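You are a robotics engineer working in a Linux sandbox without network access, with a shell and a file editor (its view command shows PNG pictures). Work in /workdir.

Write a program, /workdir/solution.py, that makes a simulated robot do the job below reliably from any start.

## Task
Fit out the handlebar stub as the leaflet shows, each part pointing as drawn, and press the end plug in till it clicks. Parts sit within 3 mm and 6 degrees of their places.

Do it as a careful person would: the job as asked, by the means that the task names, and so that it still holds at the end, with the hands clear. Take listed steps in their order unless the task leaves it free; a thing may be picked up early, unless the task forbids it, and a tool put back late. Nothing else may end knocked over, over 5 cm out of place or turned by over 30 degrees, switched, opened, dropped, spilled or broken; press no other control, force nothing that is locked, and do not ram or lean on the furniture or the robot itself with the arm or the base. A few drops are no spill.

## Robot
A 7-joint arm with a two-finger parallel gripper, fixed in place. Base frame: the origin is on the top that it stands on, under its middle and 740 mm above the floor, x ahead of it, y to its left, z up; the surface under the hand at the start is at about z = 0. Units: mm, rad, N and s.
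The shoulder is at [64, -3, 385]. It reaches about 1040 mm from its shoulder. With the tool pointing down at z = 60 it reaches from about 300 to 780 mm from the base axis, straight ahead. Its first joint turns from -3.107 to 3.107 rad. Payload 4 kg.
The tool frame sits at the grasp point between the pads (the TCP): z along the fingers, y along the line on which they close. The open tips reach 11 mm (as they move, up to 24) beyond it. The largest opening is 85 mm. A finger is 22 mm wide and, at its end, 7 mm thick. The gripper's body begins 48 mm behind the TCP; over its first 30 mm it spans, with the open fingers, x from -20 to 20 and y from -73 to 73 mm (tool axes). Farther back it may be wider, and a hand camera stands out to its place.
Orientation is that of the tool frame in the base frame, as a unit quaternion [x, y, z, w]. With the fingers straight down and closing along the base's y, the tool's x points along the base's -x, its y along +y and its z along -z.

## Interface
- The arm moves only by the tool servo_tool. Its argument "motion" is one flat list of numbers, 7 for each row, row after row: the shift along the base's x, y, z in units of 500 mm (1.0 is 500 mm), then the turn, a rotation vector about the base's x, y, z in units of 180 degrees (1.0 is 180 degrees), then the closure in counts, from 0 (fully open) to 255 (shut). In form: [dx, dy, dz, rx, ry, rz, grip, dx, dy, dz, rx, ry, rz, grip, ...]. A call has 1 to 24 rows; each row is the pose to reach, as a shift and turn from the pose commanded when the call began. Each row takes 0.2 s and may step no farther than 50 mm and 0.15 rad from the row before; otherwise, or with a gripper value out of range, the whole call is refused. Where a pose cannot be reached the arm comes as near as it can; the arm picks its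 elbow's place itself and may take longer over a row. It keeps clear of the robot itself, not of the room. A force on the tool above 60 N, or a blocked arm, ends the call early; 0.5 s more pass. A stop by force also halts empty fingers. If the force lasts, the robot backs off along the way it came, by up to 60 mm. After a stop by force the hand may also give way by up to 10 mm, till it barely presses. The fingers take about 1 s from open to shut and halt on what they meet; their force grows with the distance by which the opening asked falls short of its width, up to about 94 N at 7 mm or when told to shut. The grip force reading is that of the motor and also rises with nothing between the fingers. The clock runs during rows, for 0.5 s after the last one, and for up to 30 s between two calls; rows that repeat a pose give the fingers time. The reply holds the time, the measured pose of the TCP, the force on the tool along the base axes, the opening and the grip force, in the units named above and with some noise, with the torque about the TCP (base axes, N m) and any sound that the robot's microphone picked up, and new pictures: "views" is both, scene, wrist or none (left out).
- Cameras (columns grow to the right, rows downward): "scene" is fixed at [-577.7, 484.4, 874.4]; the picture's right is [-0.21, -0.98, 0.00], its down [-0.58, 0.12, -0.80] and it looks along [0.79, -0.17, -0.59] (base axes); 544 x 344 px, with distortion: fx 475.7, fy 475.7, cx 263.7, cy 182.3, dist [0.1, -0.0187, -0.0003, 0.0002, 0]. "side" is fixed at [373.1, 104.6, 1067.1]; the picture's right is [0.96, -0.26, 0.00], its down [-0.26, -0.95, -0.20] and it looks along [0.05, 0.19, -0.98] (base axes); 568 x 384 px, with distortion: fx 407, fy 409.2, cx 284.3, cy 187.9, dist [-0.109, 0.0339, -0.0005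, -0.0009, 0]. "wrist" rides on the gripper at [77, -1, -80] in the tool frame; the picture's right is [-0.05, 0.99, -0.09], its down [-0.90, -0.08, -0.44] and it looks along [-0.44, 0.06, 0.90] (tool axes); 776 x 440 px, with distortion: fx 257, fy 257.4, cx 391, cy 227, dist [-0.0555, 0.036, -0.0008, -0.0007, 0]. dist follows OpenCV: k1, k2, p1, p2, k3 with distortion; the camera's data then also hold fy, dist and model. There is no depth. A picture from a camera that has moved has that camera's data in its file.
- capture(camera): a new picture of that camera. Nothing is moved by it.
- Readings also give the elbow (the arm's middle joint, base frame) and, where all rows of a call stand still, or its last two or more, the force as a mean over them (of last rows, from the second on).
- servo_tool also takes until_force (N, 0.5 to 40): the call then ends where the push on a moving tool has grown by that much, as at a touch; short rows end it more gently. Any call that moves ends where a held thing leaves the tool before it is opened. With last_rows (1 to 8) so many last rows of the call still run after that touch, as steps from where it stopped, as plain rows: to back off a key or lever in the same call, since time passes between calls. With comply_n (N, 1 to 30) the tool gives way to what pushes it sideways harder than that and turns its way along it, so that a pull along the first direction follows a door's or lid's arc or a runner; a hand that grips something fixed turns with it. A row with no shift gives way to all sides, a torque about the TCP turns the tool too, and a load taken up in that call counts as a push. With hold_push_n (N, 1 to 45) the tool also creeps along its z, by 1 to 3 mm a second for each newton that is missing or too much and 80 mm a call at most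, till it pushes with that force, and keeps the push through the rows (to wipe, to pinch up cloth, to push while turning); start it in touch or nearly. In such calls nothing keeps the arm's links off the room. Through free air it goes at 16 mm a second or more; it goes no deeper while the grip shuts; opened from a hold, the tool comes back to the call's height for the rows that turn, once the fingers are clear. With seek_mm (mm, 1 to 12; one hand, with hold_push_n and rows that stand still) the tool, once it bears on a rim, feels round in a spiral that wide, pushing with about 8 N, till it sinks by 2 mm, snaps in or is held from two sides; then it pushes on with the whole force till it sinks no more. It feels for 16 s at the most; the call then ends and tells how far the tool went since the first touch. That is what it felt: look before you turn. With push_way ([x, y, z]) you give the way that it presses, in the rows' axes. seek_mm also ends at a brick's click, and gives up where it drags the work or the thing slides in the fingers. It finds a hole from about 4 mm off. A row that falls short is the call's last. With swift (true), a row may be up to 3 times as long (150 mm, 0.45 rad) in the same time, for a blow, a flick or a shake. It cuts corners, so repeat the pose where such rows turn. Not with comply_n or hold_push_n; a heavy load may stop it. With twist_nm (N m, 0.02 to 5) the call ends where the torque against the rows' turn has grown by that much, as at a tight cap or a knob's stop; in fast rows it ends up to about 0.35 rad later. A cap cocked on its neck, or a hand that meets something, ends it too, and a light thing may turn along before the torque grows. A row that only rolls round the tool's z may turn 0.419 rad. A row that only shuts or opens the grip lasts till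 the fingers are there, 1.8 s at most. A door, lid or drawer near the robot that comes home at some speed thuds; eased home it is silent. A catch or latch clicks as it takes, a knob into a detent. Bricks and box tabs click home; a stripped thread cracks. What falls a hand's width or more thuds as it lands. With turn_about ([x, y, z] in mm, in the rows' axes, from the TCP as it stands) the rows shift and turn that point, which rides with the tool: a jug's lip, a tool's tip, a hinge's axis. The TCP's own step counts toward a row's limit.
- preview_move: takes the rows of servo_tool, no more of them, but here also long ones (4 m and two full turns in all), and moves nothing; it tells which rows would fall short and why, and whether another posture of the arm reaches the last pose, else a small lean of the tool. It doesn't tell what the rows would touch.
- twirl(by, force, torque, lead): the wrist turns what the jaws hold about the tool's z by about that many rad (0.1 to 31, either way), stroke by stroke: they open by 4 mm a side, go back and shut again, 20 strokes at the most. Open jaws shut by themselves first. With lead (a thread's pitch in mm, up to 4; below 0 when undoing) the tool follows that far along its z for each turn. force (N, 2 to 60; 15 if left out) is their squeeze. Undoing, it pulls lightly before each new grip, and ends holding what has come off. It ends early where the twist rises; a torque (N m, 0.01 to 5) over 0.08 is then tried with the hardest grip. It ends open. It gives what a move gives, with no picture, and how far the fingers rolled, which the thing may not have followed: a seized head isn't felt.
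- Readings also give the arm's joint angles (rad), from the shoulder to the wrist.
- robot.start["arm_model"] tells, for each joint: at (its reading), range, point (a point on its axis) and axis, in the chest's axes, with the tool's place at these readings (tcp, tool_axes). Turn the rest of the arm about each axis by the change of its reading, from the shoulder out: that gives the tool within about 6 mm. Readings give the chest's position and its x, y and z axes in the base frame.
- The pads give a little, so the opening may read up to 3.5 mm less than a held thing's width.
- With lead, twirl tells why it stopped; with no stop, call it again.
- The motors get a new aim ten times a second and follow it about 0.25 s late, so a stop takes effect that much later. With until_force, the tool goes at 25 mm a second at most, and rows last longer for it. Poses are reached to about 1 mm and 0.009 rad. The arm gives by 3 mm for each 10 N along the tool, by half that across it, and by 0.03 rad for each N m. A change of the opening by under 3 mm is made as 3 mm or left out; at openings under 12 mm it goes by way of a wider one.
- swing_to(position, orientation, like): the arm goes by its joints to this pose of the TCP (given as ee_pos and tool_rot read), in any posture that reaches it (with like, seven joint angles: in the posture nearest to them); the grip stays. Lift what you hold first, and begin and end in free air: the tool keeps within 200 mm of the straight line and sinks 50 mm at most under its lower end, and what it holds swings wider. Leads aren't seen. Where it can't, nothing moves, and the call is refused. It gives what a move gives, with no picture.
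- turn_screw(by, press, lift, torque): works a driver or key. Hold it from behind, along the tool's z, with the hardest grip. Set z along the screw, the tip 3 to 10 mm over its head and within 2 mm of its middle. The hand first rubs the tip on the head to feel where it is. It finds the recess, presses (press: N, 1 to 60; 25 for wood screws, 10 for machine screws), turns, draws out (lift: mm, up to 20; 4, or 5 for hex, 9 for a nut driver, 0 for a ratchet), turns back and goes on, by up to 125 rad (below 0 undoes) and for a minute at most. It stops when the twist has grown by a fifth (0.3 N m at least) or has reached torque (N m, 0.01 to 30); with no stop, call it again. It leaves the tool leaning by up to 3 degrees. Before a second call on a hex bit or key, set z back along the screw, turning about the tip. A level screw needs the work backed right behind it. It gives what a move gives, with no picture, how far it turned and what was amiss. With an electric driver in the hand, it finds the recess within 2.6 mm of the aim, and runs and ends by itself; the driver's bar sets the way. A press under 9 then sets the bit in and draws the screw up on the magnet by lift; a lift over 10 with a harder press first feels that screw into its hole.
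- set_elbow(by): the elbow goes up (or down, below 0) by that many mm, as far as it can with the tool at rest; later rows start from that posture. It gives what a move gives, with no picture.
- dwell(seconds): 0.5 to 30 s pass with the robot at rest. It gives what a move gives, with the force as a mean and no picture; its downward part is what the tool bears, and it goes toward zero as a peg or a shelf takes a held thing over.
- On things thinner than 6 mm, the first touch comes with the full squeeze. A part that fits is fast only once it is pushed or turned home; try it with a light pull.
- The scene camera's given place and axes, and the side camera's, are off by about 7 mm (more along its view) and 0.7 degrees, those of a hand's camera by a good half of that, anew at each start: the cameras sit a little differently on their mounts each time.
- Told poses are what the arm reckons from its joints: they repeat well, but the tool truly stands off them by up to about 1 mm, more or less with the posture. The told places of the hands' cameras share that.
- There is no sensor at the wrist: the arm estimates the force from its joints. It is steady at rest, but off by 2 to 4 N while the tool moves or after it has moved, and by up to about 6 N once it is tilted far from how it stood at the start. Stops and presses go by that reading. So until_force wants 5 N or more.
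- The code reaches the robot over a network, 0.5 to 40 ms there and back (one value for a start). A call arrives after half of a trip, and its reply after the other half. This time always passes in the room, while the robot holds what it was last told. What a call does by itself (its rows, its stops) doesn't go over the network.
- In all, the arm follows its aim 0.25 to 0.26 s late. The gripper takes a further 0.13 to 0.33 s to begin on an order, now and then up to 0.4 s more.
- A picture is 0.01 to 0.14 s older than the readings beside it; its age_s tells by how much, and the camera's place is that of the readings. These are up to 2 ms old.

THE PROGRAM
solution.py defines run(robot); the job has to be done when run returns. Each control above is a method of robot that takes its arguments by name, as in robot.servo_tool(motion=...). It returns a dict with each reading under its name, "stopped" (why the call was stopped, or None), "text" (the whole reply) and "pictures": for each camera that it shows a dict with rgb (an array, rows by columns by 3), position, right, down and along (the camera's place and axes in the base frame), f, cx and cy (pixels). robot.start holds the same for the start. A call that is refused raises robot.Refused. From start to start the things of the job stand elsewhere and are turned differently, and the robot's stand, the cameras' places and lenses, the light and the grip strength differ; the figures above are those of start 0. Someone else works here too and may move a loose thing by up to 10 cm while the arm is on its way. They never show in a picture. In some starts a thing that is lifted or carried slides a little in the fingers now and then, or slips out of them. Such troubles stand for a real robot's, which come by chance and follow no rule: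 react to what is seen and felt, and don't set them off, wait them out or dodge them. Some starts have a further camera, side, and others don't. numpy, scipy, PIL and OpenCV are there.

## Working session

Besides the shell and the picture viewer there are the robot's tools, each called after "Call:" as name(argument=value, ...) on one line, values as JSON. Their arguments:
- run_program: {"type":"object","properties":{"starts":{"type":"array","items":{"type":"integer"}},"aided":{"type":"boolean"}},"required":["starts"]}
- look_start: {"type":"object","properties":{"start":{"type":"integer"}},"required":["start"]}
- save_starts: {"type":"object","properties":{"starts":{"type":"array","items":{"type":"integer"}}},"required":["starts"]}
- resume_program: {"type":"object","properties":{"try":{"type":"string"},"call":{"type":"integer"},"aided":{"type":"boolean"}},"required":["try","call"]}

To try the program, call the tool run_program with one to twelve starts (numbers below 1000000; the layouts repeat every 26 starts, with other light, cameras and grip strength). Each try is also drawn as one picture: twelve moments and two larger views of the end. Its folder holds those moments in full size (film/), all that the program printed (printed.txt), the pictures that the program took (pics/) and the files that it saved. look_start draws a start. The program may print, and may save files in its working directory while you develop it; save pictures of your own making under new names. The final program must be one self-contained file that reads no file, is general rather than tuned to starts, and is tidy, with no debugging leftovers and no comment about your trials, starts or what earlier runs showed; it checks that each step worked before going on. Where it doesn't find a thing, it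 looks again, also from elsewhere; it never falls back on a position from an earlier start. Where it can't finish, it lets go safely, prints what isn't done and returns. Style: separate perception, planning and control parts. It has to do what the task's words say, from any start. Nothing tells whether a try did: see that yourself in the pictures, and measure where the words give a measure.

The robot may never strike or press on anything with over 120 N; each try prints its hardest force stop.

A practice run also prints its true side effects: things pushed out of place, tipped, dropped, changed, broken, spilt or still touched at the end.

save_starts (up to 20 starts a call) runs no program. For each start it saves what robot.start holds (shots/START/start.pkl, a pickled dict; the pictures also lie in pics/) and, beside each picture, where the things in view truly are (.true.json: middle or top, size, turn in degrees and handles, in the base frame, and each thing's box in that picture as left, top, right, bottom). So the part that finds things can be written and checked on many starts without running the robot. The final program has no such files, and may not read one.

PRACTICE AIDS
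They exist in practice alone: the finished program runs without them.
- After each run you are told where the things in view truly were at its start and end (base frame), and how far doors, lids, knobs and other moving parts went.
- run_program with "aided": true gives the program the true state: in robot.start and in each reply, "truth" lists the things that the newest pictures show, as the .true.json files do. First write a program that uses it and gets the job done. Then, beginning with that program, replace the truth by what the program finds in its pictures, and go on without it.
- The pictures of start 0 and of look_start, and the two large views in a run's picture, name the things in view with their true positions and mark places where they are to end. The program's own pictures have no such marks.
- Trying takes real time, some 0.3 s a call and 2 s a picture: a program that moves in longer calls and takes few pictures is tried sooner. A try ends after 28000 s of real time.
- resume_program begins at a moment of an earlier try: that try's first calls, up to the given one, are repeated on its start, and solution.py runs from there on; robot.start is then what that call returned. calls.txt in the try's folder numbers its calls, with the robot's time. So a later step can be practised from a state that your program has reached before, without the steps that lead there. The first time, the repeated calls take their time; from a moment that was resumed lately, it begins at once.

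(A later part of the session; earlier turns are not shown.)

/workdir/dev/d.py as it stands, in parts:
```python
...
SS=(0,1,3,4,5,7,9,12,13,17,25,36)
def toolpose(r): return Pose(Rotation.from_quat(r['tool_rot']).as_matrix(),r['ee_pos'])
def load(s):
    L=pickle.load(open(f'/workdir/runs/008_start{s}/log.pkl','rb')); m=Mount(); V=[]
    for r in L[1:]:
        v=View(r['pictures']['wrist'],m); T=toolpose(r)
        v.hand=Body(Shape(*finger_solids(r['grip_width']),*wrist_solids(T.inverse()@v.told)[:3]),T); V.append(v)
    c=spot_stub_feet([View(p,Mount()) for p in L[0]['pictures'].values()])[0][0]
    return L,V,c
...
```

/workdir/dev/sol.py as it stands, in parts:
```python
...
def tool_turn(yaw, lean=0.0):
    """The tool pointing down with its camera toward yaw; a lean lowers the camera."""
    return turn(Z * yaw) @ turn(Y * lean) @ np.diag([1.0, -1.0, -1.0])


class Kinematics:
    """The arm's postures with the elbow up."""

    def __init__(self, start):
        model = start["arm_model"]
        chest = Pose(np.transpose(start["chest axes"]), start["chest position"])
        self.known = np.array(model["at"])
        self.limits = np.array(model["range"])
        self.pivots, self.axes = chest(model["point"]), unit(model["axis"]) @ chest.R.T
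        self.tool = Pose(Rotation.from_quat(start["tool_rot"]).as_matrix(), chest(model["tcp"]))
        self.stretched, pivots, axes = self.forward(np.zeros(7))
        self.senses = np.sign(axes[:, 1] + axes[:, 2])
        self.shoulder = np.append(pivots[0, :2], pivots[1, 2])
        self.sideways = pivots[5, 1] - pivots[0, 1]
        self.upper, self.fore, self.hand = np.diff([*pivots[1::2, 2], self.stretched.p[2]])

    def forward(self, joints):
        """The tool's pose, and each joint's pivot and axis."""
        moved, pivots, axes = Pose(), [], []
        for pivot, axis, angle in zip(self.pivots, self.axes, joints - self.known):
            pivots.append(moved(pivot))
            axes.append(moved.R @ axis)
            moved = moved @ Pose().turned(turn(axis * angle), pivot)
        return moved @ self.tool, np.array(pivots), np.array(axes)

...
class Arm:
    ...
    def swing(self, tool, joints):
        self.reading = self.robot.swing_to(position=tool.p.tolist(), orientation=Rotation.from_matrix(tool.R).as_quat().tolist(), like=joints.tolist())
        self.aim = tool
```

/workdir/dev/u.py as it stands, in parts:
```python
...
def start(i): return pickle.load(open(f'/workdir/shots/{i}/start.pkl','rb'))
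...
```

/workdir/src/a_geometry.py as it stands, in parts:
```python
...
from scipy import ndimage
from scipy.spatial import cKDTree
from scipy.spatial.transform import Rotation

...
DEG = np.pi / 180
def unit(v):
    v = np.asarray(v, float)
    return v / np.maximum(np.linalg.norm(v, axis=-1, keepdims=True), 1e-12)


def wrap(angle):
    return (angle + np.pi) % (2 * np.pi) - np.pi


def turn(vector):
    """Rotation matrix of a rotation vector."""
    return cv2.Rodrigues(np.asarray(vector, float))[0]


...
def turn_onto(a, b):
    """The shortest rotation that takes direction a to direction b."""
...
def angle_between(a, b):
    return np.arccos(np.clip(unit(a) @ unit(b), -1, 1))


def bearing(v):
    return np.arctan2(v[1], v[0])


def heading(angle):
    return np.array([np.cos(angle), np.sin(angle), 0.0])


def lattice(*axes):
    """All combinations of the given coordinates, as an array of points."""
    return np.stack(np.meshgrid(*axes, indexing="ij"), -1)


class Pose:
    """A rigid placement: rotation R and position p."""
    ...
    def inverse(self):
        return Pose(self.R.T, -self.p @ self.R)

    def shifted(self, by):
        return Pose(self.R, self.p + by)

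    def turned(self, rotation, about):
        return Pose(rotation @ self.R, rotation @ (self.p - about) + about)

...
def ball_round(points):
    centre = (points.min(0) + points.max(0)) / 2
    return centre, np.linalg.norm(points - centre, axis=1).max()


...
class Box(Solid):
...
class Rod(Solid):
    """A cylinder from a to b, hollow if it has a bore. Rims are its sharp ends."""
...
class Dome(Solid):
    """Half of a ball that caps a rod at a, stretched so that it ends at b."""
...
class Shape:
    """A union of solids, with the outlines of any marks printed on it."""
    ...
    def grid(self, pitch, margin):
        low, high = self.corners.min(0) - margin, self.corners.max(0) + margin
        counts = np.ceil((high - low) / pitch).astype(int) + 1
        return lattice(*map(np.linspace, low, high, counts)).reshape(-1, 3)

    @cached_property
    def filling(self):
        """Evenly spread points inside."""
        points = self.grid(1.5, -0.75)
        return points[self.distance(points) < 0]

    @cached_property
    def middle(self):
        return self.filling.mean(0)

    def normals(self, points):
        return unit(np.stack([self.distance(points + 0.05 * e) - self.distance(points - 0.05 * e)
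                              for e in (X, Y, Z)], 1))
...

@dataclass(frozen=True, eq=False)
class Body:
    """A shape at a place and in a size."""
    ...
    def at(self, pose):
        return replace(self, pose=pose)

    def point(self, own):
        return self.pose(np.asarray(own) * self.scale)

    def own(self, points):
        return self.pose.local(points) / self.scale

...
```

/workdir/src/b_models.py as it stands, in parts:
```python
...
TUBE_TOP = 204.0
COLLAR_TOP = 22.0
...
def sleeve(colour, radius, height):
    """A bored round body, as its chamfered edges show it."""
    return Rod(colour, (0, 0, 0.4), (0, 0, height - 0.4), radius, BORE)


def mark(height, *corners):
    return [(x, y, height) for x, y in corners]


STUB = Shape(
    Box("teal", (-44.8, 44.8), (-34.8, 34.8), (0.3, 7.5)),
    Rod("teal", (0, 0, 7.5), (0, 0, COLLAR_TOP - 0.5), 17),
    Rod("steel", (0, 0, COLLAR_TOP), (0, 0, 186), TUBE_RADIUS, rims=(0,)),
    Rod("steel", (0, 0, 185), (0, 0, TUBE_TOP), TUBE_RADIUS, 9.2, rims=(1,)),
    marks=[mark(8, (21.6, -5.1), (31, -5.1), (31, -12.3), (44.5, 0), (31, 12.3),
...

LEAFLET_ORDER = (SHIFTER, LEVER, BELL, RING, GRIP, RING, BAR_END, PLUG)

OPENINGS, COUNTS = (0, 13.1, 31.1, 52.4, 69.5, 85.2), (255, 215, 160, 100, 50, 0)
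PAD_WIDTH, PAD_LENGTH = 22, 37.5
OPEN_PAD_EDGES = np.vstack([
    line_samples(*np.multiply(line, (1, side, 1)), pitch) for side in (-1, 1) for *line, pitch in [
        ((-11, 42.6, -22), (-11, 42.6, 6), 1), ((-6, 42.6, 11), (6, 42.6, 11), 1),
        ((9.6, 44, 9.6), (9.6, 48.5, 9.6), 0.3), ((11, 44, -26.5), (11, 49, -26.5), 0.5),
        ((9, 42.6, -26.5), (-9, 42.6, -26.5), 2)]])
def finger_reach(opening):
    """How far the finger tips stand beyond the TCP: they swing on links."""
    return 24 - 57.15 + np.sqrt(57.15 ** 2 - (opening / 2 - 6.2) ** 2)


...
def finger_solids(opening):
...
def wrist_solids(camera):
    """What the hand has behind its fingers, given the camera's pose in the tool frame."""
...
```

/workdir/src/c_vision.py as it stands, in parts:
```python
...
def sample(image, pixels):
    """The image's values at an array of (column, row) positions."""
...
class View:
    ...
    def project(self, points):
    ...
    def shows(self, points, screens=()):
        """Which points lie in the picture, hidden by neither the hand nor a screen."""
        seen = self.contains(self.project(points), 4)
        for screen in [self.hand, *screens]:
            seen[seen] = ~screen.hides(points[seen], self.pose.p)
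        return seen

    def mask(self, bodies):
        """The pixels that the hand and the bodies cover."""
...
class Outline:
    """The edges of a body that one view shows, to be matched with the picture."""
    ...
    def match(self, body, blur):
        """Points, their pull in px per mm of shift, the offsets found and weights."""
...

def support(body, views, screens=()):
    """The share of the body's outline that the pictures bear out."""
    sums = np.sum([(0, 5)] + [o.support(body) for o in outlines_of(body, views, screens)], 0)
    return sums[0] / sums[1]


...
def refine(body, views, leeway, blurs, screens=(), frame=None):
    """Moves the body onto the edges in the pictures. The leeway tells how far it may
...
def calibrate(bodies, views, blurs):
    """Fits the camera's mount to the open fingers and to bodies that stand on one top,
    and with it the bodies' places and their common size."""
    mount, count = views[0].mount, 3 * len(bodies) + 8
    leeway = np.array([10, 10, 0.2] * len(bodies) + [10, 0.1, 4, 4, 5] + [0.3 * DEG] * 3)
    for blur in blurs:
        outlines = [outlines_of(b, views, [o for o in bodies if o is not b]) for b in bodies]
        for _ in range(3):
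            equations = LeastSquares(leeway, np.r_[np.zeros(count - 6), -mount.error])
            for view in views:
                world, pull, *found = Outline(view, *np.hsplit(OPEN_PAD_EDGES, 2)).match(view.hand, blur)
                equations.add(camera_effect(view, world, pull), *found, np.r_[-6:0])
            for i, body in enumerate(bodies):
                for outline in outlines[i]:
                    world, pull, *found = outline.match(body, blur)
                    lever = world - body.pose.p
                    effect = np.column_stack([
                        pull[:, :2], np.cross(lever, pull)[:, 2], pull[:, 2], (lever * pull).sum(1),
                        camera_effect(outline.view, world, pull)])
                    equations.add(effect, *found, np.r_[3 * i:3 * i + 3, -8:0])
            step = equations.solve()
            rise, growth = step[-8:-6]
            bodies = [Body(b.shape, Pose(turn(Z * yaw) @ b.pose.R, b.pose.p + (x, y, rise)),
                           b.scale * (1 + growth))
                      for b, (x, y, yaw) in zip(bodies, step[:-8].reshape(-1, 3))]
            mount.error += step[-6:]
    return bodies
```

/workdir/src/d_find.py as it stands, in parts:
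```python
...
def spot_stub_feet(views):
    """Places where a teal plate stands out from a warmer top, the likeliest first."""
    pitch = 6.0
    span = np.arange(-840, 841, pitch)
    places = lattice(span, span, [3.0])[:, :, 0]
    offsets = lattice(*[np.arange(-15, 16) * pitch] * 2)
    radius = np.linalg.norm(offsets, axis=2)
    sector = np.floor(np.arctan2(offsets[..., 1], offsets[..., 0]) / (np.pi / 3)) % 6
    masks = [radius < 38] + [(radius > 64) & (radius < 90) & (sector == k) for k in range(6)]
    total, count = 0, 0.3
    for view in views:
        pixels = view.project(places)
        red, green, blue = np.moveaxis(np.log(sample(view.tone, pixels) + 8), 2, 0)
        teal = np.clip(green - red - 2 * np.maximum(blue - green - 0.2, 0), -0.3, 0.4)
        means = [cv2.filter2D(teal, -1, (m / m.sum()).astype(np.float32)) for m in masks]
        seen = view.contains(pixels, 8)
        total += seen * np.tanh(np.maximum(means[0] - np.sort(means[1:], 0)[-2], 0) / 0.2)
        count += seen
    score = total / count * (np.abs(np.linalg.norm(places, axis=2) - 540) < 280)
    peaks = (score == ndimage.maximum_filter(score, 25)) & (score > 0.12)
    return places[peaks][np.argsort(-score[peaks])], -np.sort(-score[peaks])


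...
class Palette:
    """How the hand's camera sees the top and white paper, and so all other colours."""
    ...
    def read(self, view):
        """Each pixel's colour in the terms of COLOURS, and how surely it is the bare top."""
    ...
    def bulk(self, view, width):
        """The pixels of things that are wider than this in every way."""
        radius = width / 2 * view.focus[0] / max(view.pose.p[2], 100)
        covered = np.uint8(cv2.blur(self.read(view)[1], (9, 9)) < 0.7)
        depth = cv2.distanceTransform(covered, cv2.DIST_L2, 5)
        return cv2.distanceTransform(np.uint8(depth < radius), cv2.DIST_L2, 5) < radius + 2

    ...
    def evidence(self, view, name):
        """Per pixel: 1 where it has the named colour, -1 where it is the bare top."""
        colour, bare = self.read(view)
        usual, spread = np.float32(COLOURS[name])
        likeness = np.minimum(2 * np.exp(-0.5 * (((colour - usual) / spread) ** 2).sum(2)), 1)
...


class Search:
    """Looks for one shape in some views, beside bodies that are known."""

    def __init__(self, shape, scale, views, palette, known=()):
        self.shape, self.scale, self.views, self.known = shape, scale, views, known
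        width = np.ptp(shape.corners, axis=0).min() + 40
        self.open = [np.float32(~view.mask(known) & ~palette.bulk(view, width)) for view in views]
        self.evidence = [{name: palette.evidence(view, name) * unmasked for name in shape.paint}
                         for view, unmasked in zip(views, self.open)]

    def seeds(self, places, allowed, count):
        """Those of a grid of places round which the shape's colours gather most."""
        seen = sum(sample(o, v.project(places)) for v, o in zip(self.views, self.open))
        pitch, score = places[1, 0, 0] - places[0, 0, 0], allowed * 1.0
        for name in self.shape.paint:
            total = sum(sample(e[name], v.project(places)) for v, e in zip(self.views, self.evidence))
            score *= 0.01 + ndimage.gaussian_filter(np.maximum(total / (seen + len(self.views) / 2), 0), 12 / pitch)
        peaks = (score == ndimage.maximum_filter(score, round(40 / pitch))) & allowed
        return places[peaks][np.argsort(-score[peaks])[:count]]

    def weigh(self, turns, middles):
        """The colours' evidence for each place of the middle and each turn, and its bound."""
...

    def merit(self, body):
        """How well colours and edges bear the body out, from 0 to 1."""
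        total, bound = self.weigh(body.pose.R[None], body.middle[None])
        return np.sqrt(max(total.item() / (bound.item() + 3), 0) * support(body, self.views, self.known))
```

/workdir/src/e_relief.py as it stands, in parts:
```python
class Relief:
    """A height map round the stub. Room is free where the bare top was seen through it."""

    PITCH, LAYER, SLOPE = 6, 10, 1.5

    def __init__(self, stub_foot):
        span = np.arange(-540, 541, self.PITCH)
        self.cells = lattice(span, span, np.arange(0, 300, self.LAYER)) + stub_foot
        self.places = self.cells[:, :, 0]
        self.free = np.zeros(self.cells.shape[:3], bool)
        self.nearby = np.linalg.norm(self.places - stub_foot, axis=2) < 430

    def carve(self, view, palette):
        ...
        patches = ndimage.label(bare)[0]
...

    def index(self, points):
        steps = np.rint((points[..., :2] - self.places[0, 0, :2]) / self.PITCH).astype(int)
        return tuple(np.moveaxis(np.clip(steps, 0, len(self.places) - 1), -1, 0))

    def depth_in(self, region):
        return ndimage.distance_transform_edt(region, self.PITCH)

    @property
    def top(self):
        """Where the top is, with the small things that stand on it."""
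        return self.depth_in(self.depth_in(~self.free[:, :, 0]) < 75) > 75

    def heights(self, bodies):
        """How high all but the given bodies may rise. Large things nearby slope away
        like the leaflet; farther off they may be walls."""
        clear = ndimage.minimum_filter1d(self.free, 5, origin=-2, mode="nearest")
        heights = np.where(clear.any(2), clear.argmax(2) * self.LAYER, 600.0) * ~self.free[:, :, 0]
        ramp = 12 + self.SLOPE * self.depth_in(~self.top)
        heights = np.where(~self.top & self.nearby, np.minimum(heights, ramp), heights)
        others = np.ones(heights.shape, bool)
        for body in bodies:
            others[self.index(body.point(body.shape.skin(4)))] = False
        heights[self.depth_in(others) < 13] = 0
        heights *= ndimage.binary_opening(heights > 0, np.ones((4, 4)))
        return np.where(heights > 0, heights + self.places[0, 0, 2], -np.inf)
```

```bash
cd /workdir && python - <<'E'
s=open('src/a_geometry.py').read()
s=s.replace('''        return lattice(*map(np.linspace, low, high, counts)).reshape(-1, 3)
''','''        return lattice(*map(np.linspace, low, high, counts))

    @cached_property
    def distance_table(self):
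        points = self.grid(np.prod(np.ptp(self.corners, axis=0) + 60) ** (1 / 3) / 50, 30)
        return points[0, 0, 0], points[-1, -1, -1], np.float32(self.distance(points))

    def gap(self, points):
        """The distance of the nearest of many points, as far as it is under 30 mm."""
        low, high, table = self.distance_table
        points = points[np.all((points > low) & (points < high), 1)]
        index = (points - low) / (high - low) * (np.array(table.shape) - 1)
        return ndimage.map_coordinates(table, index.T, order=1).min(initial=30)
''')
s=s.replace('''    @property
    def middle(self):
        return self.point(self.shape.middle)
''','''    def distance_moved(self, other):
        return np.linalg.norm(self.corners - other.corners, axis=1).max()

    @cached_property
    def skin(self):
        return self.point(self.shape.skin(4 if np.ptp(self.shape.corners) < 300 else 12))

    @property
    def middle(self):
        return self.point(self.shape.middle)
''')
s=s.replace('from scipy.spatial import cKDTree\n','')
open('src/a_geometry.py','w').write(s)

s=open('src/b_models.py').read()
a=s.index('@dataclass(frozen=True, eq=False)\nclass Kind'); b=s.index('LEAFLET_ORDER')
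s=s[:a]+'''@dataclass(frozen=True)
class Pinch:
    """A place for the pads on an upright part. Their lowest corner goes a depth below
    the centre. Yaws are the sides on which the hand's camera may be, and lean is the
    best lean toward that side (degrees)."""

    centre: tuple
    width: float
    depth: float
    yaws: tuple = tuple(range(0, 360, 15))
    lean: float = 0
    cost: float = 0.0


@dataclass(frozen=True, eq=False)
class Kind:
    """A kind of part. Its frame has z along the bore and, once it is fitted as the
    leaflet draws it, x along the arrow on the stub's foot. A round one is the same at
    any turn about z, a reversible one when turned over about x. Fallen lists the
    directions that may point up when it lies on another face."""

    name: str
    height: float
    shape: Shape
    pinches: tuple
    fallen: tuple
    round: bool = False
    reversible: bool = False
    soft: bool = False

    @property
    def rests(self):
        """The turns in which it can lie on a level top, the upright one first."""
        return [turn_onto(unit(up), Z) for up in (Z, *self.fallen)]


BLADE = [(50.1, 0, 14.5), (45.2, 0, 35.4), (46.1, 0, 60.1), (53.1, 0, 90.6), (60.1, 0, 102.6)]

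SHIFTER = Kind(
    "gear shifter", 14,
    Shape(sleeve("grey", 15.6, 14),
          Box("grey", (-48.6, -14.6), (-15.1, 15.1), (0.8, 13.5)),
          Box("yellow", (-71.4, -48.6), (-11.7, -5.2), (2.9, 13.1)),
          marks=[mark(14, (-44.4, -6.1), (-22, -6.1), (-22, 6.1), (-44.4, 6.1))]),
    pinches=(Pinch((-34, 0, 7), 31, 5.5, (180,)), Pinch((-30, 0, 7), 31, 5.5, (0,)),
             Pinch((0, 0, 7), 31.2, 5.5, (-20, 0, 20), cost=0.5)),
    fallen=(-Z, Y, -Y))
LEVER = Kind(
    "brake lever", 16,
    Shape(sleeve("steel", 15.7, 16),
          Box("steel", (-22.7, -15), (-5.6, 5.6), (2.4, 13.4)),
          Box("steel", (15, 58), (-6.4, 6.4), (0.8, 15.2)),
          *[Rod("black", a, b, 5, rims=()) for a, b in zip(BLADE[:3], BLADE[1:4])],
          Rod("black", BLADE[3], BLADE[4], 5, rims=(1,))),
    pinches=(Pinch((53, 0, 90), 10, 12, (180,), lean=-10),
             Pinch((53, 0, 90), 10, 12, (0,), cost=0.8)),
    fallen=((-0.16, 1, 0), (-0.16, -1, 0)))
BELL = Kind(
    "bell", 12,
    Shape(sleeve("black", 15, 12),
          Box("black", (-5.8, 5.8), (-22.1, -14), (0.6, 4)),
          Box("black", (-5.8, 5.8), (-22.1, -19), (4, 25.4)),
          Rod("brass", (0, -22.1, 21.4), (0, -27.8, 21.4), 17.6, rims=(0,)),
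          Dome("brass", (0, -27.3, 21.4), (0, -40.8, 21.4), 17.6)),
    pinches=(Pinch((0, 0, 6), 30, 4.5, tuple(range(45, 136, 15))),
             Pinch((0, -25, 21.4), 35.2, 10, (90, 270), cost=0.8)),
    fallen=((0, 0.41, 0.91), (0, -0.59, -0.81), (1, -0.1, 0), (-1, -0.1, 0)))
RING = Kind(
    "lock ring", 10, Shape(sleeve("orange", 16, 10)),
    pinches=(Pinch((0, 0, 5), 32, 3.5),), fallen=(X,), round=True, reversible=True)
GRIP = Kind(
    "rubber grip", 96, Shape(sleeve("black", 15.5, 96)),
    pinches=(Pinch((0, 0, 84), 31, 10),), fallen=(X,), round=True, reversible=True, soft=True)
BAR_END = Kind(
    "bar end", 24,
    Shape(sleeve("blue", 16.5, 24),
          Box("blue", (-23, -15.5), (-5.7, 5.7), (6.2, 17.8)),
          Rod("blue", (13, 0, 12), (114.1, 0, 12), 11.1, rims=(1,))),
    pinches=(Pinch((0, 0, 12), 33, 9, (160, 180, 200)),
             Pinch((0, 0, 12), 33, 9, (-20, 0, 20), cost=0.3),
             Pinch((40, 0, 12), 22.2, 9, (0, 180), cost=0.6)),
    fallen=((-0.05, 1, 0),), reversible=True)
PLUG = Kind(
    "end plug", 9,
    Shape(Rod("white", (0, 0, 0.3), (0, 0, 7.8), 14),
          Rod("white", (0, 0, -14), (0, 0, 0.3), 8.3, rims=(0,))),
    pinches=(Pinch((0, 0, 4), 28, 5),), fallen=(-Z, (0.93, 0, 0.37), X), round=True)

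'''+s[b:]
s=s.replace('''OPENINGS, COUNTS''','''ROBOT_STAND = Body(Shape(Box("black", (-130, 135), (-145, 230), (0, 115)),
                         Rod("black", (-55, 170, 100), (-55, 170, 700), 45),
                         Rod("white", (60, 0, 100), (60, 0, 440), 75)), Pose())

OPENINGS, COUNTS''')
s+='''

class Hand:
    """The gripper with its camera, in the tool frame."""

    def __init__(self, camera):
        self.wrist = Shape(*wrist_solids(camera))

    @lru_cache(64)
    def pieces(self, opening):
        """Pads, links and wrist, each with the distance that it keeps from things."""
        fingers = finger_solids(opening)
        pads = fingers[0], fingers[len(fingers) // 2]
        return ((Shape(*pads), 1), (Shape(*[s for s in fingers if s not in pads]), 3),
                (self.wrist, 6))

    def in_sight(self, tool, opening):
        """What the camera sees of the hand."""
        return Body(Shape(*finger_solids(opening), *self.wrist.solids[:3]), tool)
'''
open('src/b_models.py','w').write(s)

s=open('src/c_vision.py').read()
s=s.replace('''Outline(view, *np.hsplit(OPEN_PAD_EDGES, 2)).match(view.hand, blur)''','pad_outline(view).match(view.hand, blur)')
s=s.replace('''def support(body, views''','''def pad_outline(view):
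    return Outline(view, *np.hsplit(OPEN_PAD_EDGES, 2))


def support(body, views''')
s+='''

def calibrate_on_fingers(views):
    """A first fit of the camera's mount, which may be far off along its view."""
    mount, tries = views[0].mount, []
    for along in (-15, 0, 15):
        mount.error = np.array([0, 0, along, 0, 0, 0], float)
        calibrate([], views, (9, 6, 4, 2.5, 1.5, 1))
        tries.append((sum(pad_outline(v).support(v.hand)[0] for v in views), mount.error))
    mount.error = max(tries, key=lambda result: result[0])[1]
'''
open('src/c_vision.py','w').write(s)

s=open('src/d_find.py').read()
s=s.replace("    return places[peaks][np.argsort(-score[peaks])], -np.sort(-score[peaks])","    return places[peaks][np.argsort(-score[peaks])]")
a=s.index('class Search:')
s=s[:a]+'''class Search:
    """Looks for one shape in some views, beside bodies that are known. If it stands
    alone on the top, bulky things are left out of the pictures."""

    def __init__(self, shape, scale, views, palette, known=(), alone=True):
        self.shape, self.scale, self.views, self.known = shape, scale, views, known
        width = np.ptp(shape.corners, axis=0).min() + 40
        self.open = [np.float32(~(view.mask(known) | (alone and palette.bulk(view, width))))
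                     for view in views]
        self.evidence = [{name: palette.evidence(view, name) * unmasked for name in shape.paint}
                         for view, unmasked in zip(views, self.open)]

'''+s[s.index('    def seeds(self'):]
s=s[:s.index('    def merit(self')]+'''    def colour_share(self, body):
        total, bound = self.weigh(body.pose.R[None], body.middle[None])
        return total.item() / (bound.item() + 3)

    def merit(self, body):
        """How well colours and edges bear the body out, from 0 to 1."""
        return np.sqrt(max(self.colour_share(body), 0) * support(body, self.views, self.known))

    def best(self, bodies, least):
        """The body of the highest merit, or None if that is too low."""
        merits = [self.merit(body) for body in bodies]
        return bodies[np.argmax(merits)] if max(merits, default=0) > least else None
'''
open('src/d_find.py','w').write(s)
s=open('src/e_relief.py').read()
s=s.replace("6, 10, 1.5","6, 10, 3").replace("body.point(body.shape.skin(4))","body.skin")
open('src/e_relief.py','w').write(s)
s=open('dev/d.py').read()
s=s.replace(".values()])[0][0]",".values()])[0]")
open('dev/d.py','w').write(s)
E
cat > src/f_scene.py <<'E'


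# =============================================================================
# Perception: the scene
# =============================================================================

ALL_YAWS = np.arange(0, 360, 15) * DEG


def find_stub(views, near):
    """The stub as the hand's camera shows it round a place, or None."""
    calibrate_on_fingers(views)
    found = []
    for foot in [near, *spot_stub_feet(views)[:4]]:
        if np.linalg.norm(foot - near) < 350 and any(v.shows(foot[None])[0] for v in views):
            search = Search(STUB, 1.0, views, Palette(views, foot))
            for guess in search.guesses([foot], 0, [np.eye(3)], ALL_YAWS)[:2]:
                stub = refine(guess, views, (10, 10, 5, 0, 0, 0.2), (5, 3, 2, 1.5))
                found.append((search.merit(stub), stub))
    merit, stub = max(found, key=lambda result: result[0], default=(0, None))
    return stub if merit > 0.25 else None


@dataclass(eq=False)
class Part:
    """One of the leaflet's parts. It has no body while its place isn't known."""

    kind: Kind
    body: Body = None
    fitted: bool = False


class Scene:
    """The stub, the parts and the room round them."""

    def __init__(self, stub, views):
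        calibrate_on_fingers(views)
        self.palette = Palette(views, stub.pose.p)
        search = Search(STUB, 1.0, views[::2], self.palette)
        guesses = search.guesses([stub.middle], 0, [np.eye(3)], ALL_YAWS)
        self.stub, = calibrate((guesses or [stub])[:1], views, (5, 3, 2, 1.5, 1))
        self.relief = Relief(self.stub.pose.p)
        self.parts = [Part(kind) for kind in LEAFLET_ORDER]
        self.find_missing(views)
        found = [p for p in self.parts if p.body and p.body.axis[2] > 0.999]
        self.stub, *bodies = calibrate([self.stub] + [p.body for p in found], views, (1.5, 1, 0.7))
        for part, body in zip(found, bodies):
            part.body = body

    @property
    def level(self):
        return self.stub.pose.p[2]

    @property
    def tube_top(self):
        return self.stub.point(TUBE_TOP * Z)

    @property
    def missing(self):
        return [part for part in self.parts if part.body is None]

    def bodies(self, but=None):
        return [self.stub] + [p.body for p in self.parts if p.body and p is not but]

    def seat(self, part):
        """The part's body as the leaflet draws it."""
        height = COLLAR_TOP + sum(p.kind.height for p in self.parts[:self.parts.index(part)])
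        return Body(part.kind.shape, Pose(self.stub.pose.R, self.stub.point(height * Z)),
                    self.stub.scale)

    def search_for(self, part, views, alone=True):
        return Search(part.kind.shape, self.stub.scale, views, self.palette, self.bodies(part), alone)

    def locate(self, part, views, allowed):
        """The part's body on the allowed stretch of the top, or None."""
        kind, search = part.kind, self.search_for(part, views)
        seeds = search.seeds(self.relief.places + 8 * Z, allowed, 6)

        def candidates(rests, yaws, leeway):
            return [refine(guess, views, leeway, (4, 2.5, 1.5, 1), search.known)
                    for guess in search.guesses(seeds, self.level, rests, yaws)[:3 + len(rests)]]

        upright = candidates(kind.rests[:1], [0] if kind.round else ALL_YAWS, (5, 5, 0, 0, 0, 0.2))
        return search.best(upright, 0.42) or search.best(
            upright + candidates(kind.rests[1:], ALL_YAWS, (5, 5, 0.3, 0.05, 0.05, 0.2)), 0.33)

    def find_missing(self, views):
        for view in views:
            self.relief.carve(view, self.palette)
        plainest_last = BAR_END, RING, GRIP, SHIFTER, BELL, PLUG, LEVER
        for part in sorted(self.missing, key=lambda p: plainest_last.index(p.kind)):
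            part.body = self.locate(part, views, self.relief.top)

    def watch(self, view):
        """Forgets the loose parts in whose place the view shows the bare top."""
        self.relief.carve(view, self.palette)
        for part in self.parts:
            if part.body and not part.fitted:
                inside = part.body.point(part.kind.shape.filling[::7])
                seen = view.shows(inside, self.bodies(part))
                bare = sample(self.palette.read(view)[1], view.project(inside[seen]))
                if seen.mean() > 0.5 and bare.mean() > 0.6:
                    part.body = None

    def sharpen(self, part, view, leeway):
        """Fits a part anew near its known place. Tells whether it is there."""
        search = self.search_for(part, [view], alone=False)
        frame = Pose(p=part.body.pose.p if part.fitted else part.body.middle)
        body = search.best([refine(part.body, [view], leeway, blurs, search.known, frame)
                            for blurs in ((1.5, 1, 0.8), (6, 4, 2.5, 1.5, 1, 0.8))], 0.3)
        part.body = body or part.body
        return body is not None
E
cat > src/h_plan.py <<'E'


# =============================================================================
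# Planning
# =============================================================================

def tool_turn(yaw, lean=0.0):
    """The tool pointing down with its camera toward yaw; a lean lowers the camera."""
    return turn(Z * yaw) @ turn(Y * lean) @ np.diag([1.0, -1.0, -1.0])


class Kinematics:
    """The arm's postures with the elbow up."""

    def __init__(self, start):
        model = start["arm_model"]
        chest = Pose(np.transpose(start["chest axes"]), start["chest position"])
        self.known = np.array(model["at"])
        self.limits = np.array(model["range"])
        self.pivots, self.axes = chest(model["point"]), unit(model["axis"]) @ chest.R.T
        self.tool = Pose(Rotation.from_quat(start["tool_rot"]).as_matrix(), chest(model["tcp"]))
        self.stretched, pivots, axes = self.forward(np.zeros(7))
        self.senses = np.sign(axes[:, 1] + axes[:, 2])
        self.shoulder = np.append(pivots[0, :2], pivots[1, 2])
        self.sideways = pivots[5, 1] - pivots[0, 1]
        self.upper, self.fore, self.hand = np.diff([*pivots[1::2, 2], self.stretched.p[2]])
        self.spans = (abs(self.upper + self.fore * np.exp(1j * (self.limits[3, 1] - 0.04))),
                      self.upper + self.fore - 14)

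    def forward(self, joints):
        """The tool's pose, and each joint's pivot and axis."""
        moved, pivots, axes = Pose(), [], []
        for pivot, axis, angle in zip(self.pivots, self.axes, joints - self.known):
            pivots.append(moved(pivot))
            axes.append(moved.R @ axis)
            moved = moved @ Pose().turned(turn(axis * angle), pivot)
        return moved @ self.tool, np.array(pivots), np.array(axes)

    def wrist(self, tool):
        """The wrist's place from the shoulder."""
        return tool((0, 0, -self.hand)) - self.shoulder

    def reaches(self, tool):
        wrist = self.wrist(tool)
        return np.hypot(*wrist[:2]) > 150 and self.spans[0] < np.linalg.norm(wrist) < self.spans[1]

    def drawn_in(self, tool):
        """The tool's pose, drawn toward the robot as far as it takes to reach it."""
        wrist = self.wrist(tool)
        excess = np.hypot(*wrist[:2]) - np.sqrt((self.spans[1] - 1) ** 2 - wrist[2] ** 2)
        return tool.shifted(-max(excess, 0) * heading(bearing(wrist)))

    def posture(self, tool, near=None):
        """Joint angles for a pose in reach, continuing those of a pose nearby."""
        wrist = self.wrist(tool)
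        radius = np.hypot(*wrist[:2])
        out = np.sqrt(radius ** 2 - self.sideways ** 2)
        waist = bearing(wrist) - np.arcsin(self.sideways / radius)
        elbow = np.arccos((out ** 2 + wrist[2] ** 2 - self.upper ** 2 - self.fore ** 2)
                          / (2 * self.upper * self.fore))
        lift = np.arctan2(out, wrist[2]) - np.arctan2(
            self.fore * np.sin(elbow), self.upper + self.fore * np.cos(elbow))
        rest = (turn(Z * waist) @ turn(Y * (lift + elbow))).T @ tool.R @ self.stretched.R.T
        joints = self.senses * [waist, lift, 0, elbow, np.arctan2(rest[1, 2], rest[0, 2]),
                                angle_between(rest[:, 2], Z), np.arctan2(rest[2, 1], -rest[2, 0])]
        near = np.zeros(7) if near is None else near
        if abs(wrap(joints[4] - near[4])) > np.pi / 2 + abs(joints[5]):
            joints[4:] = joints[4] + np.pi, -joints[5], joints[6] + np.pi
        return near + wrap(joints - near)

    def strain(self, joints):
        """Grows from 0 as joints come near their ends; over 1 they can't make up for it."""
        joints = joints.copy()
        if abs(joints[5]) < 0.25:
            joints[4], joints[6] = 0, joints[4] + joints[6]
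        room = np.minimum(joints - self.limits[:, 0], self.limits[:, 1] - joints)
        return max(0, 0.7 - 2 * room[[4, 6]].min(), 1.2 - 6 * room[[0, 1, 5]].min())


@dataclass(frozen=True, eq=False)
class Grasp:
    """The tool's pose in a part's frame. Grasps of one family mount a part alike."""

    tool: Pose
    width: float
    cost: float = 0.0
    family: tuple = ()


def pinching_pose(centre, width, depth, yaw, lean):
    """The tool's pose with the centre in the middle of the pads at its height."""
    side, slope = (1 if lean >= 0 else -1), max(np.tan(abs(lean)), 1e-6)
    far = max(-depth / slope, depth * slope - PAD_WIDTH / np.cos(lean))
    corner = centre - depth * Z - side * (depth * slope + far) / 2 * heading(yaw)
    rotation = tool_turn(yaw, lean)
    return Pose(rotation, corner - rotation @ (side * PAD_WIDTH / 2, 0, finger_reach(width)))


@lru_cache(16)
def grasps_of(kind, scale):
    """All grasps of an upright part, the best first."""
    return sorted((Grasp(pinching_pose(np.multiply(p.centre, scale), p.width * scale,
                                       (p.depth + 1.5) * scale - 1.5, yaw * DEG, lean * DEG),
                         p.width * scale, p.cost + abs(lean - p.lean) / (50 if lean > 0 else 35),
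                         (p, lean, 0 if kind.round else yaw))
                   for p in kind.pinches for yaw in p.yaws for lean in range(-55, 46, 5)),
                  key=lambda grasp: grasp.cost)


@dataclass(eq=False)
class Access:
    """A way for the hand to a body: poses from the grasp up to where the arm may swing."""

    body: Body
    grasp: Grasp
    opening: float
    poses: list
    cost: float
    blockers: list


@dataclass
class Move:
    """Which part to take next and how; it goes on the stub unless it has a new place."""

    part: Part
    picking: Access
    place: Body = None


def cheapest(options):
    return min(filter(None, options), key=lambda option: option.cost, default=None)


class Planner:
    """Chooses grasps and ways for the hand in the scene as it stands."""

    BLOCKED = 4.0

    def __init__(self, scene, hand, kinematics, shunned=()):
        self.scene, self.hand, self.kinematics, self.shunned = scene, hand, kinematics, shunned
        self.heights = ndimage.maximum_filter(scene.relief.heights(scene.bodies()), 3)
        self.swing_level = scene.tube_top[2] + 70

    def way_up(self, tool, body, straight, aside):
        """Poses from the tool's up to the swing level, or None if some are out of reach."""
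        poses = [tool] + ([tool.shifted(aside + 50 * Z)] if aside.any() else [])
        rise = self.swing_level - min(body.corners[:, 2].min(), tool.p[2] - 22)
        high = tool.shifted(aside + rise * Z)
        if not self.kinematics.reaches(high):
            poses.append(tool.shifted(aside + straight * Z))
        poses.append(self.kinematics.drawn_in(high))
        return poses if all(map(self.kinematics.reaches, poses)) else None

    def arm_strain(self, poses):
        """The strain on the way down, and more than 1 if the forearm nears the stub."""
        joints, strain = None, 0
        for share in (0, 0.4, 0.7, 1):
            place = poses[-1].p + share * (poses[0].p - poses[-1].p)
            joints = self.kinematics.posture(Pose(poses[0].R, place), joints)
            strain = max(strain, self.kinematics.strain(joints))
        pivots = self.kinematics.forward(joints)[1]
        forearm = Rod("white", pivots[3], pivots[5], 75)
        return strain + 2 * (forearm.distance(self.scene.tube_top) < 0)

    def over_relief(self, poses, opening):
        """Whether the hand stays above the top and what isn't modelled on it."""
        for shape, distance in self.hand.pieces(round(opening)):
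            if poses[0](shape.corners)[:, 2].min() < self.scene.level + distance - 0.5:
                return False
            for pose in poses:
                points = pose(shape.skin(10))
                if (points[:, 2] < self.heights[self.scene.relief.index(points)]).any():
                    return False
        return True

    def clearance(self, poses, opening, body, carried=None):
        """The spare room between a body and the hand, with what it carries, on its way."""
        shifts = np.vstack([np.linspace(a.p, b.p, 2 + int(np.linalg.norm(b.p - a.p) / 7))
                            for a, b in zip(poses, poses[1:])]) - poses[0].p
        pieces = [(Body(shape, poses[0]), d) for shape, d in self.hand.pieces(round(opening))]
        room = 20.0
        for piece, distance in pieces + ([(carried, None)] if carried else []):
            corners = piece.corners
            low, high = corners.min(0) + shifts.min(0) - 25, corners.max(0) + shifts.max(0) + 25
            points = body.skin[np.all((body.skin > low) & (body.skin < high), 1)]
            if len(points):
                if piece is carried:
                    distance = min(0, piece.shape.gap(piece.own(points)) - 4)
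                passing = shifts[shifts[:, 2] <= points[:, 2].max() - low[2]]
                swept = piece.own((points - passing[:, None]).reshape(-1, 3))
                room = min(room, piece.shape.gap(swept) * piece.scale - distance)
        return room

    def access(self, part, body, grasp, on_stub=False):
        """The best way to a part's body in a grasp, or None."""
        tool = body.pose @ grasp.tool
        if not self.kinematics.reaches(tool) or any(
                np.linalg.norm(tool.gap(pose), axis=1) @ (1 / 40, 1 / 0.4) < 1 for pose in self.shunned):
            return None
        straight = self.scene.tube_top[2] + 30 - body.corners[:, 2].min() if on_stub else 60
        asides = [0 * Z] + ([] if on_stub or tool.R[2, 2] < -0.97 else [-50 * heading(bearing(tool.R[:, 2]))])
        for aside in asides:
            poses = self.way_up(tool, body, straight, aside)
            strain = self.arm_strain(poses) if poses else 2
            if strain <= 1 and self.clearance([tool, tool], grasp.width + 4, body) > 0:
                found = None
                for spare in (9,) if on_stub else (18, 9):
                    option = Access(body, grasp, grasp.width + spare, poses,
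                                    strain + 0.3 * aside.any() + 0.2 * (spare < 18), [])
                    found = cheapest([found, self.checked(option, part, on_stub)])
                    if found and found.cost < option.cost + 0.2 and not found.blockers:
                        break
                if found:
                    return found
        return None

    def checked(self, access, part, on_stub):
        """The access with the cost of tight places and of loose parts in its way, or None."""
        poses, opening, body = access.poses, access.opening, access.body
        if not self.over_relief(poses, opening) or self.clearance(poses, opening, body) < 0:
            return None
        tightest, blockers = 20, []
        others = [p for p in self.scene.parts if p.body and p is not part]
        for fixed in [self.scene.stub, *[p.body for p in others if p.fitted], ROBOT_STAND]:
            room = self.clearance(poses, opening, fixed, None if on_stub else body)
            if room < (0 if on_stub else 2):
                return None
            tightest = tightest if on_stub else min(tightest, room)
        for other in others:
            if not other.fitted:
                room = self.clearance(poses, opening, other.body, body)
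                if room < 2.5 or (on_stub and body.distance(other.body.skin).min() < 3):
                    blockers.append(other)
                else:
                    tightest = min(tightest, room)
        return replace(access, blockers=blockers,
                       cost=access.cost + max(0, 10 - tightest) / 15 + self.BLOCKED * len(blockers))

    def picking(self, part, grasp):
        turned_over = part.body.pose @ Pose(turn(X * np.pi), part.kind.height * part.body.scale * Z)
        poses = [part.body.pose] + [turned_over] * part.kind.reversible
        return cheapest(self.access(part, part.body.at(pose), grasp) for pose in poses
                        if (pose.R @ grasp.tool.R)[2, 2] < -0.4)

    def mounting(self, part, grasp, yaws=None):
        """The best way to bring a part down the stub. A lock ring may slide the last bit."""
        seat, best = self.scene.seat(part), None
        for slide in (0, 15, 30, 45) if part.kind is RING else (0,):
            for yaw in yaws or (ALL_YAWS if part.kind.round else [0]):
                if best is None or best.cost > slide / 40 + 0.25:
                    body = seat.at(seat.pose @ Pose(turn(Z * yaw), slide * Z))
                    found = self.access(part, body, grasp, on_stub=True)
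                    best = cheapest([best, found and replace(found, cost=found.cost + slide / 40)])
        return best

    def roomy_places(self, part):
        """Free places on the top that the arm reaches with ease, the best first."""
        scene, relief = self.scene, self.scene.relief
        free = np.isinf(self.heights)
        for body in scene.bodies(part) + [scene.seat(p) for p in scene.parts] + [ROBOT_STAND]:
            free[relief.index(body.skin)] = False
        radius = np.linalg.norm((relief.places - self.kinematics.shoulder)[..., :2], axis=2)
        room = relief.depth_in(free & relief.nearby)
        score = np.minimum(room, 110 + room / 5) - np.abs(radius - 510) / 4
        peaks = (score == ndimage.maximum_filter(score, 11)) & (room > 45)
        return relief.places[peaks][np.argsort(-score[peaks])[:5]]

    def upright_places(self, part, wanted):
        """Bodies on the top, with the cost of taking the part there in a wanted grasp."""
        shape, scale, found = part.kind.shape, self.scene.stub.scale, []
        foot = np.append(ball_round(shape.corners)[0][:2], shape.corners[:, 2].min() - 0.3) * scale
        for rank, place in enumerate(self.roomy_places(part)):
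            bodies = [Body(shape, Pose(turn(Z * yaw), place) @ Pose(p=-foot), scale)
                      for yaw in ALL_YAWS[::2]]
            ways = [cheapest(self.access(part, body, grasp) for grasp in wanted) for body in bodies]
            ways = [cheapest(ways)] * len(ways) if part.kind.round else ways
            found += [((way.cost if way else self.BLOCKED) + rank / 10, body)
                      for way, body in zip(ways, bodies)]
        return sorted(found, key=lambda option: option[0])

    def setting_down(self, part, grasp, places):
        best = None
        for cost, body in places:
            if best is None or cost < best.cost:
                way = self.access(part, body, grasp)
                if way and not way.blockers:
                    best = cheapest([best, replace(way, cost=way.cost + cost)])
        return best

    def mounting_grasps(self, part):
        """The grasps in which a part can be mounted, each with its way, the best first."""
        ways, found = {}, []
        for grasp in grasps_of(part.kind, self.scene.stub.scale):
            if all(grasp.cost < other.cost + way.cost + 0.5 for other, way in found):
                if grasp.family not in ways:
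                    ways[grasp.family] = self.mounting(part, grasp)
                if ways[grasp.family]:
                    found.append((grasp, ways[grasp.family]))
        return sorted(found, key=lambda option: option[0].cost + option[1].cost)

    def better_places(self, part):
        families = {}
        for grasp, _ in self.mounting_grasps(part):
            families.setdefault(grasp.family, grasp)
        return self.upright_places(part, list(families.values())[:2])

    def shifting(self, part, waiting=()):
        """A move that brings a part to a better place, or first one that is in its way."""
        pickings = []
        for grasp in grasps_of(part.kind, self.scene.stub.scale):
            if sum(way.cost < grasp.cost + 0.2 for way in pickings) < 6:
                way = self.picking(part, grasp)
                if way and not set(way.blockers) & set(waiting):
                    pickings.append(replace(way, cost=way.cost + grasp.cost))
        pickings.sort(key=lambda way: way.cost)
        free = [way for way in pickings if not way.blockers]
        places = self.better_places(part) if free else []
        options = [(way, self.setting_down(part, way.grasp, places)) for way in free[:8]]
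        options = [(way.cost + down.cost, way, down) for way, down in options if down]
        if options:
            _, way, down = min(options, key=lambda option: option[0])
            return Move(part, way, down.body)
        for blocker in dict.fromkeys(p for way in pickings for p in way.blockers):
            move = self.shifting(blocker, (*waiting, part))
            if move:
                return move
        return None

    def next_move(self, part):
        """The move that brings a part nearer to being fitted, or None."""
        options = self.mounting_grasps(part)
        if options and options[0][1].blockers:
            return self.shifting(options[0][1].blockers[0])
        best = None
        for grasp, way in options:
            cost = grasp.cost + way.cost
            if not way.blockers and (best is None or cost < best.cost):
                picking = self.picking(part, grasp)
                if picking and not picking.blockers:
                    best = cheapest([best, replace(picking, cost=picking.cost + cost)])
        return Move(part, best) if best else self.shifting(part) if options else None
E
./build.sh
cat > dev/t11.py <<'E'
from d import *
def desc(a):
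    R=a.poses[0].R; g=a.grasp
    return f"{g.family[0].centre} lean {g.family[1]} yaw {g.family[2]} open {a.opening:.0f} n{len(a.poses)} cost {a.cost:.2f}"
for s in (SS if len(sys.argv)<2 else map(int,sys.argv[1:])):
    L,V,c=load(s); t0=time.time()
    stub=find_stub(V[7:8],c); t1=time.time()
    sc=Scene(stub,V); print('==',s,sc.stub.pose.p.round(1),round(bearing(sc.stub.pose.R[:,0])/DEG,1),round(sc.stub.scale,3),[p.kind.name for p in sc.missing],round(t1-t0,1),round(time.time()-t1,1))
    kin=Kinematics(L[0]); hand=Hand(toolpose(L[1]).inverse()@V[0].pose)
    for part in sc.parts:
        for k in range(4):
            t0=time.time(); P=Planner(sc,hand,kin); mv=P.next_move(part)
            if mv is None: print('  ',part.kind.name,'NO PLAN',len(P.mounting_grasps(part))); break
            if mv.place: mv.part.body=mv.place; print('    shift',mv.part.kind.name,desc(mv.picking),mv.place.pose.p.round(),round(time.time()-t0,1))
            else:
                m=P.mounting(part,mv.picking.grasp)
                print('  ',part.kind.name,desc(mv.picking),'slide',round(m.body.pose.p[2]-sc.seat(part).pose.p[2]),round(time.time()-t0,1)); break
        part.body=sc.seat(part); part.fitted=True
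E
python dev/t11.py 0 1 9
```

```text
== 0 [370.9 320.   -0.6] 5.7 0.948 [] 0.7 12.9
   gear shifter (-34, 0, 7) lean 25 yaw 180 open 47 n2 cost 0.70 slide 0 0.7
   brake lever (53, 0, 90) lean -10 yaw 180 open 27 n2 cost 0.20 slide 0 0.2
    shift bell (0, 0, 6) lean -5 yaw 90 open 46 n2 cost 0.14 [563.  67.  -2.] 1.6
   bell (0, 0, 6) lean 45 yaw 105 open 46 n2 cost 1.10 slide 0 0.5
   lock ring (0, 0, 5) lean 45 yaw 0 open 48 n2 cost 1.10 slide 0 7.8
   rubber grip (0, 0, 84) lean 0 yaw 0 open 47 n2 cost 0.20 slide 0 0.1
   lock ring (0, 0, 5) lean 0 yaw 0 open 48 n2 cost 0.20 slide 0 0.1
   bar end (0, 0, 12) lean 0 yaw 160 open 49 n2 cost 0.20 slide 0 0.5
   end plug (0, 0, 4) lean 10 yaw 0 open 45 n2 cost 0.40 slide 0 1.2
== 1 [545.9 241.   -6.5] 1.6 1.03 [] 0.9 12.1
    shift gear shifter (-34, 0, 7) lean 0 yaw 180 open 50 n2 cost 0.00 [571.   9.  -6.] 1.4
   gear shifter (-34, 0, 7) lean 25 yaw 180 open 50 n2 cost 0.70 slide 0 0.4
   brake lever (53, 0, 90) lean -10 yaw 180 open 28 n3 cost 0.41 slide 0 0.2
    shift bell (0, 0, 6) lean -35 yaw 90 open 49 n3 cost 1.00 [383. 343.  -6.] 1.6
   bell (0, 0, 6) lean 45 yaw 90 open 49 n2 cost 1.26 slide 0 0.5
   lock ring (0, 0, 5) lean 45 yaw 0 open 51 n2 cost 1.10 slide 0 7.4
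   rubber grip (0, 0, 84) lean 0 yaw 0 open 50 n2 cost 0.20 slide 0 0.1
   lock ring (0, 0, 5) lean 0 yaw 0 open 51 n2 cost 0.20 slide 0 0.1
   bar end (0, 0, 12) lean 0 yaw 160 open 52 n2 cost 0.20 slide 0 0.5
   end plug (0, 0, 4) lean 0 yaw 0 open 47 n2 cost 0.20 slide 0 0.2
== 9 [491.3 184.   -8.1] -0.9 0.917 [] 0.9 12.3
    shift rubber grip (0, 0, 84) lean 0 yaw 0 open 46 n2 cost 0.41 [533. -56.  -7.] 2.2
   gear shifter (-34, 0, 7) lean 25 yaw 180 open 46 n2 cost 0.70 slide 0 0.5
   brake lever (53, 0, 90) lean -10 yaw 180 open 27 n2 cost 0.48 slide 0 0.2
   bell (0, 0, 6) lean 45 yaw 90 open 46 n2 cost 2.08 slide 0 0.5
   lock ring (0, 0, 5) lean 40 yaw 0 open 47 n2 cost 1.00 slide 0 7.0
   rubber grip (0, 0, 84) lean 0 yaw 0 open 46 n2 cost 0.20 slide 0 0.1
   lock ring (0, 0, 5) lean 0 yaw 0 open 47 n2 cost 0.20 slide 0 0.1
   bar end (0, 0, 12) lean 0 yaw 20 open 48 n2 cost 0.56 slide 0 0.8
   end plug (0, 0, 4) lean 0 yaw 0 open 44 n2 cost 0.20 slide 0 0.2
```

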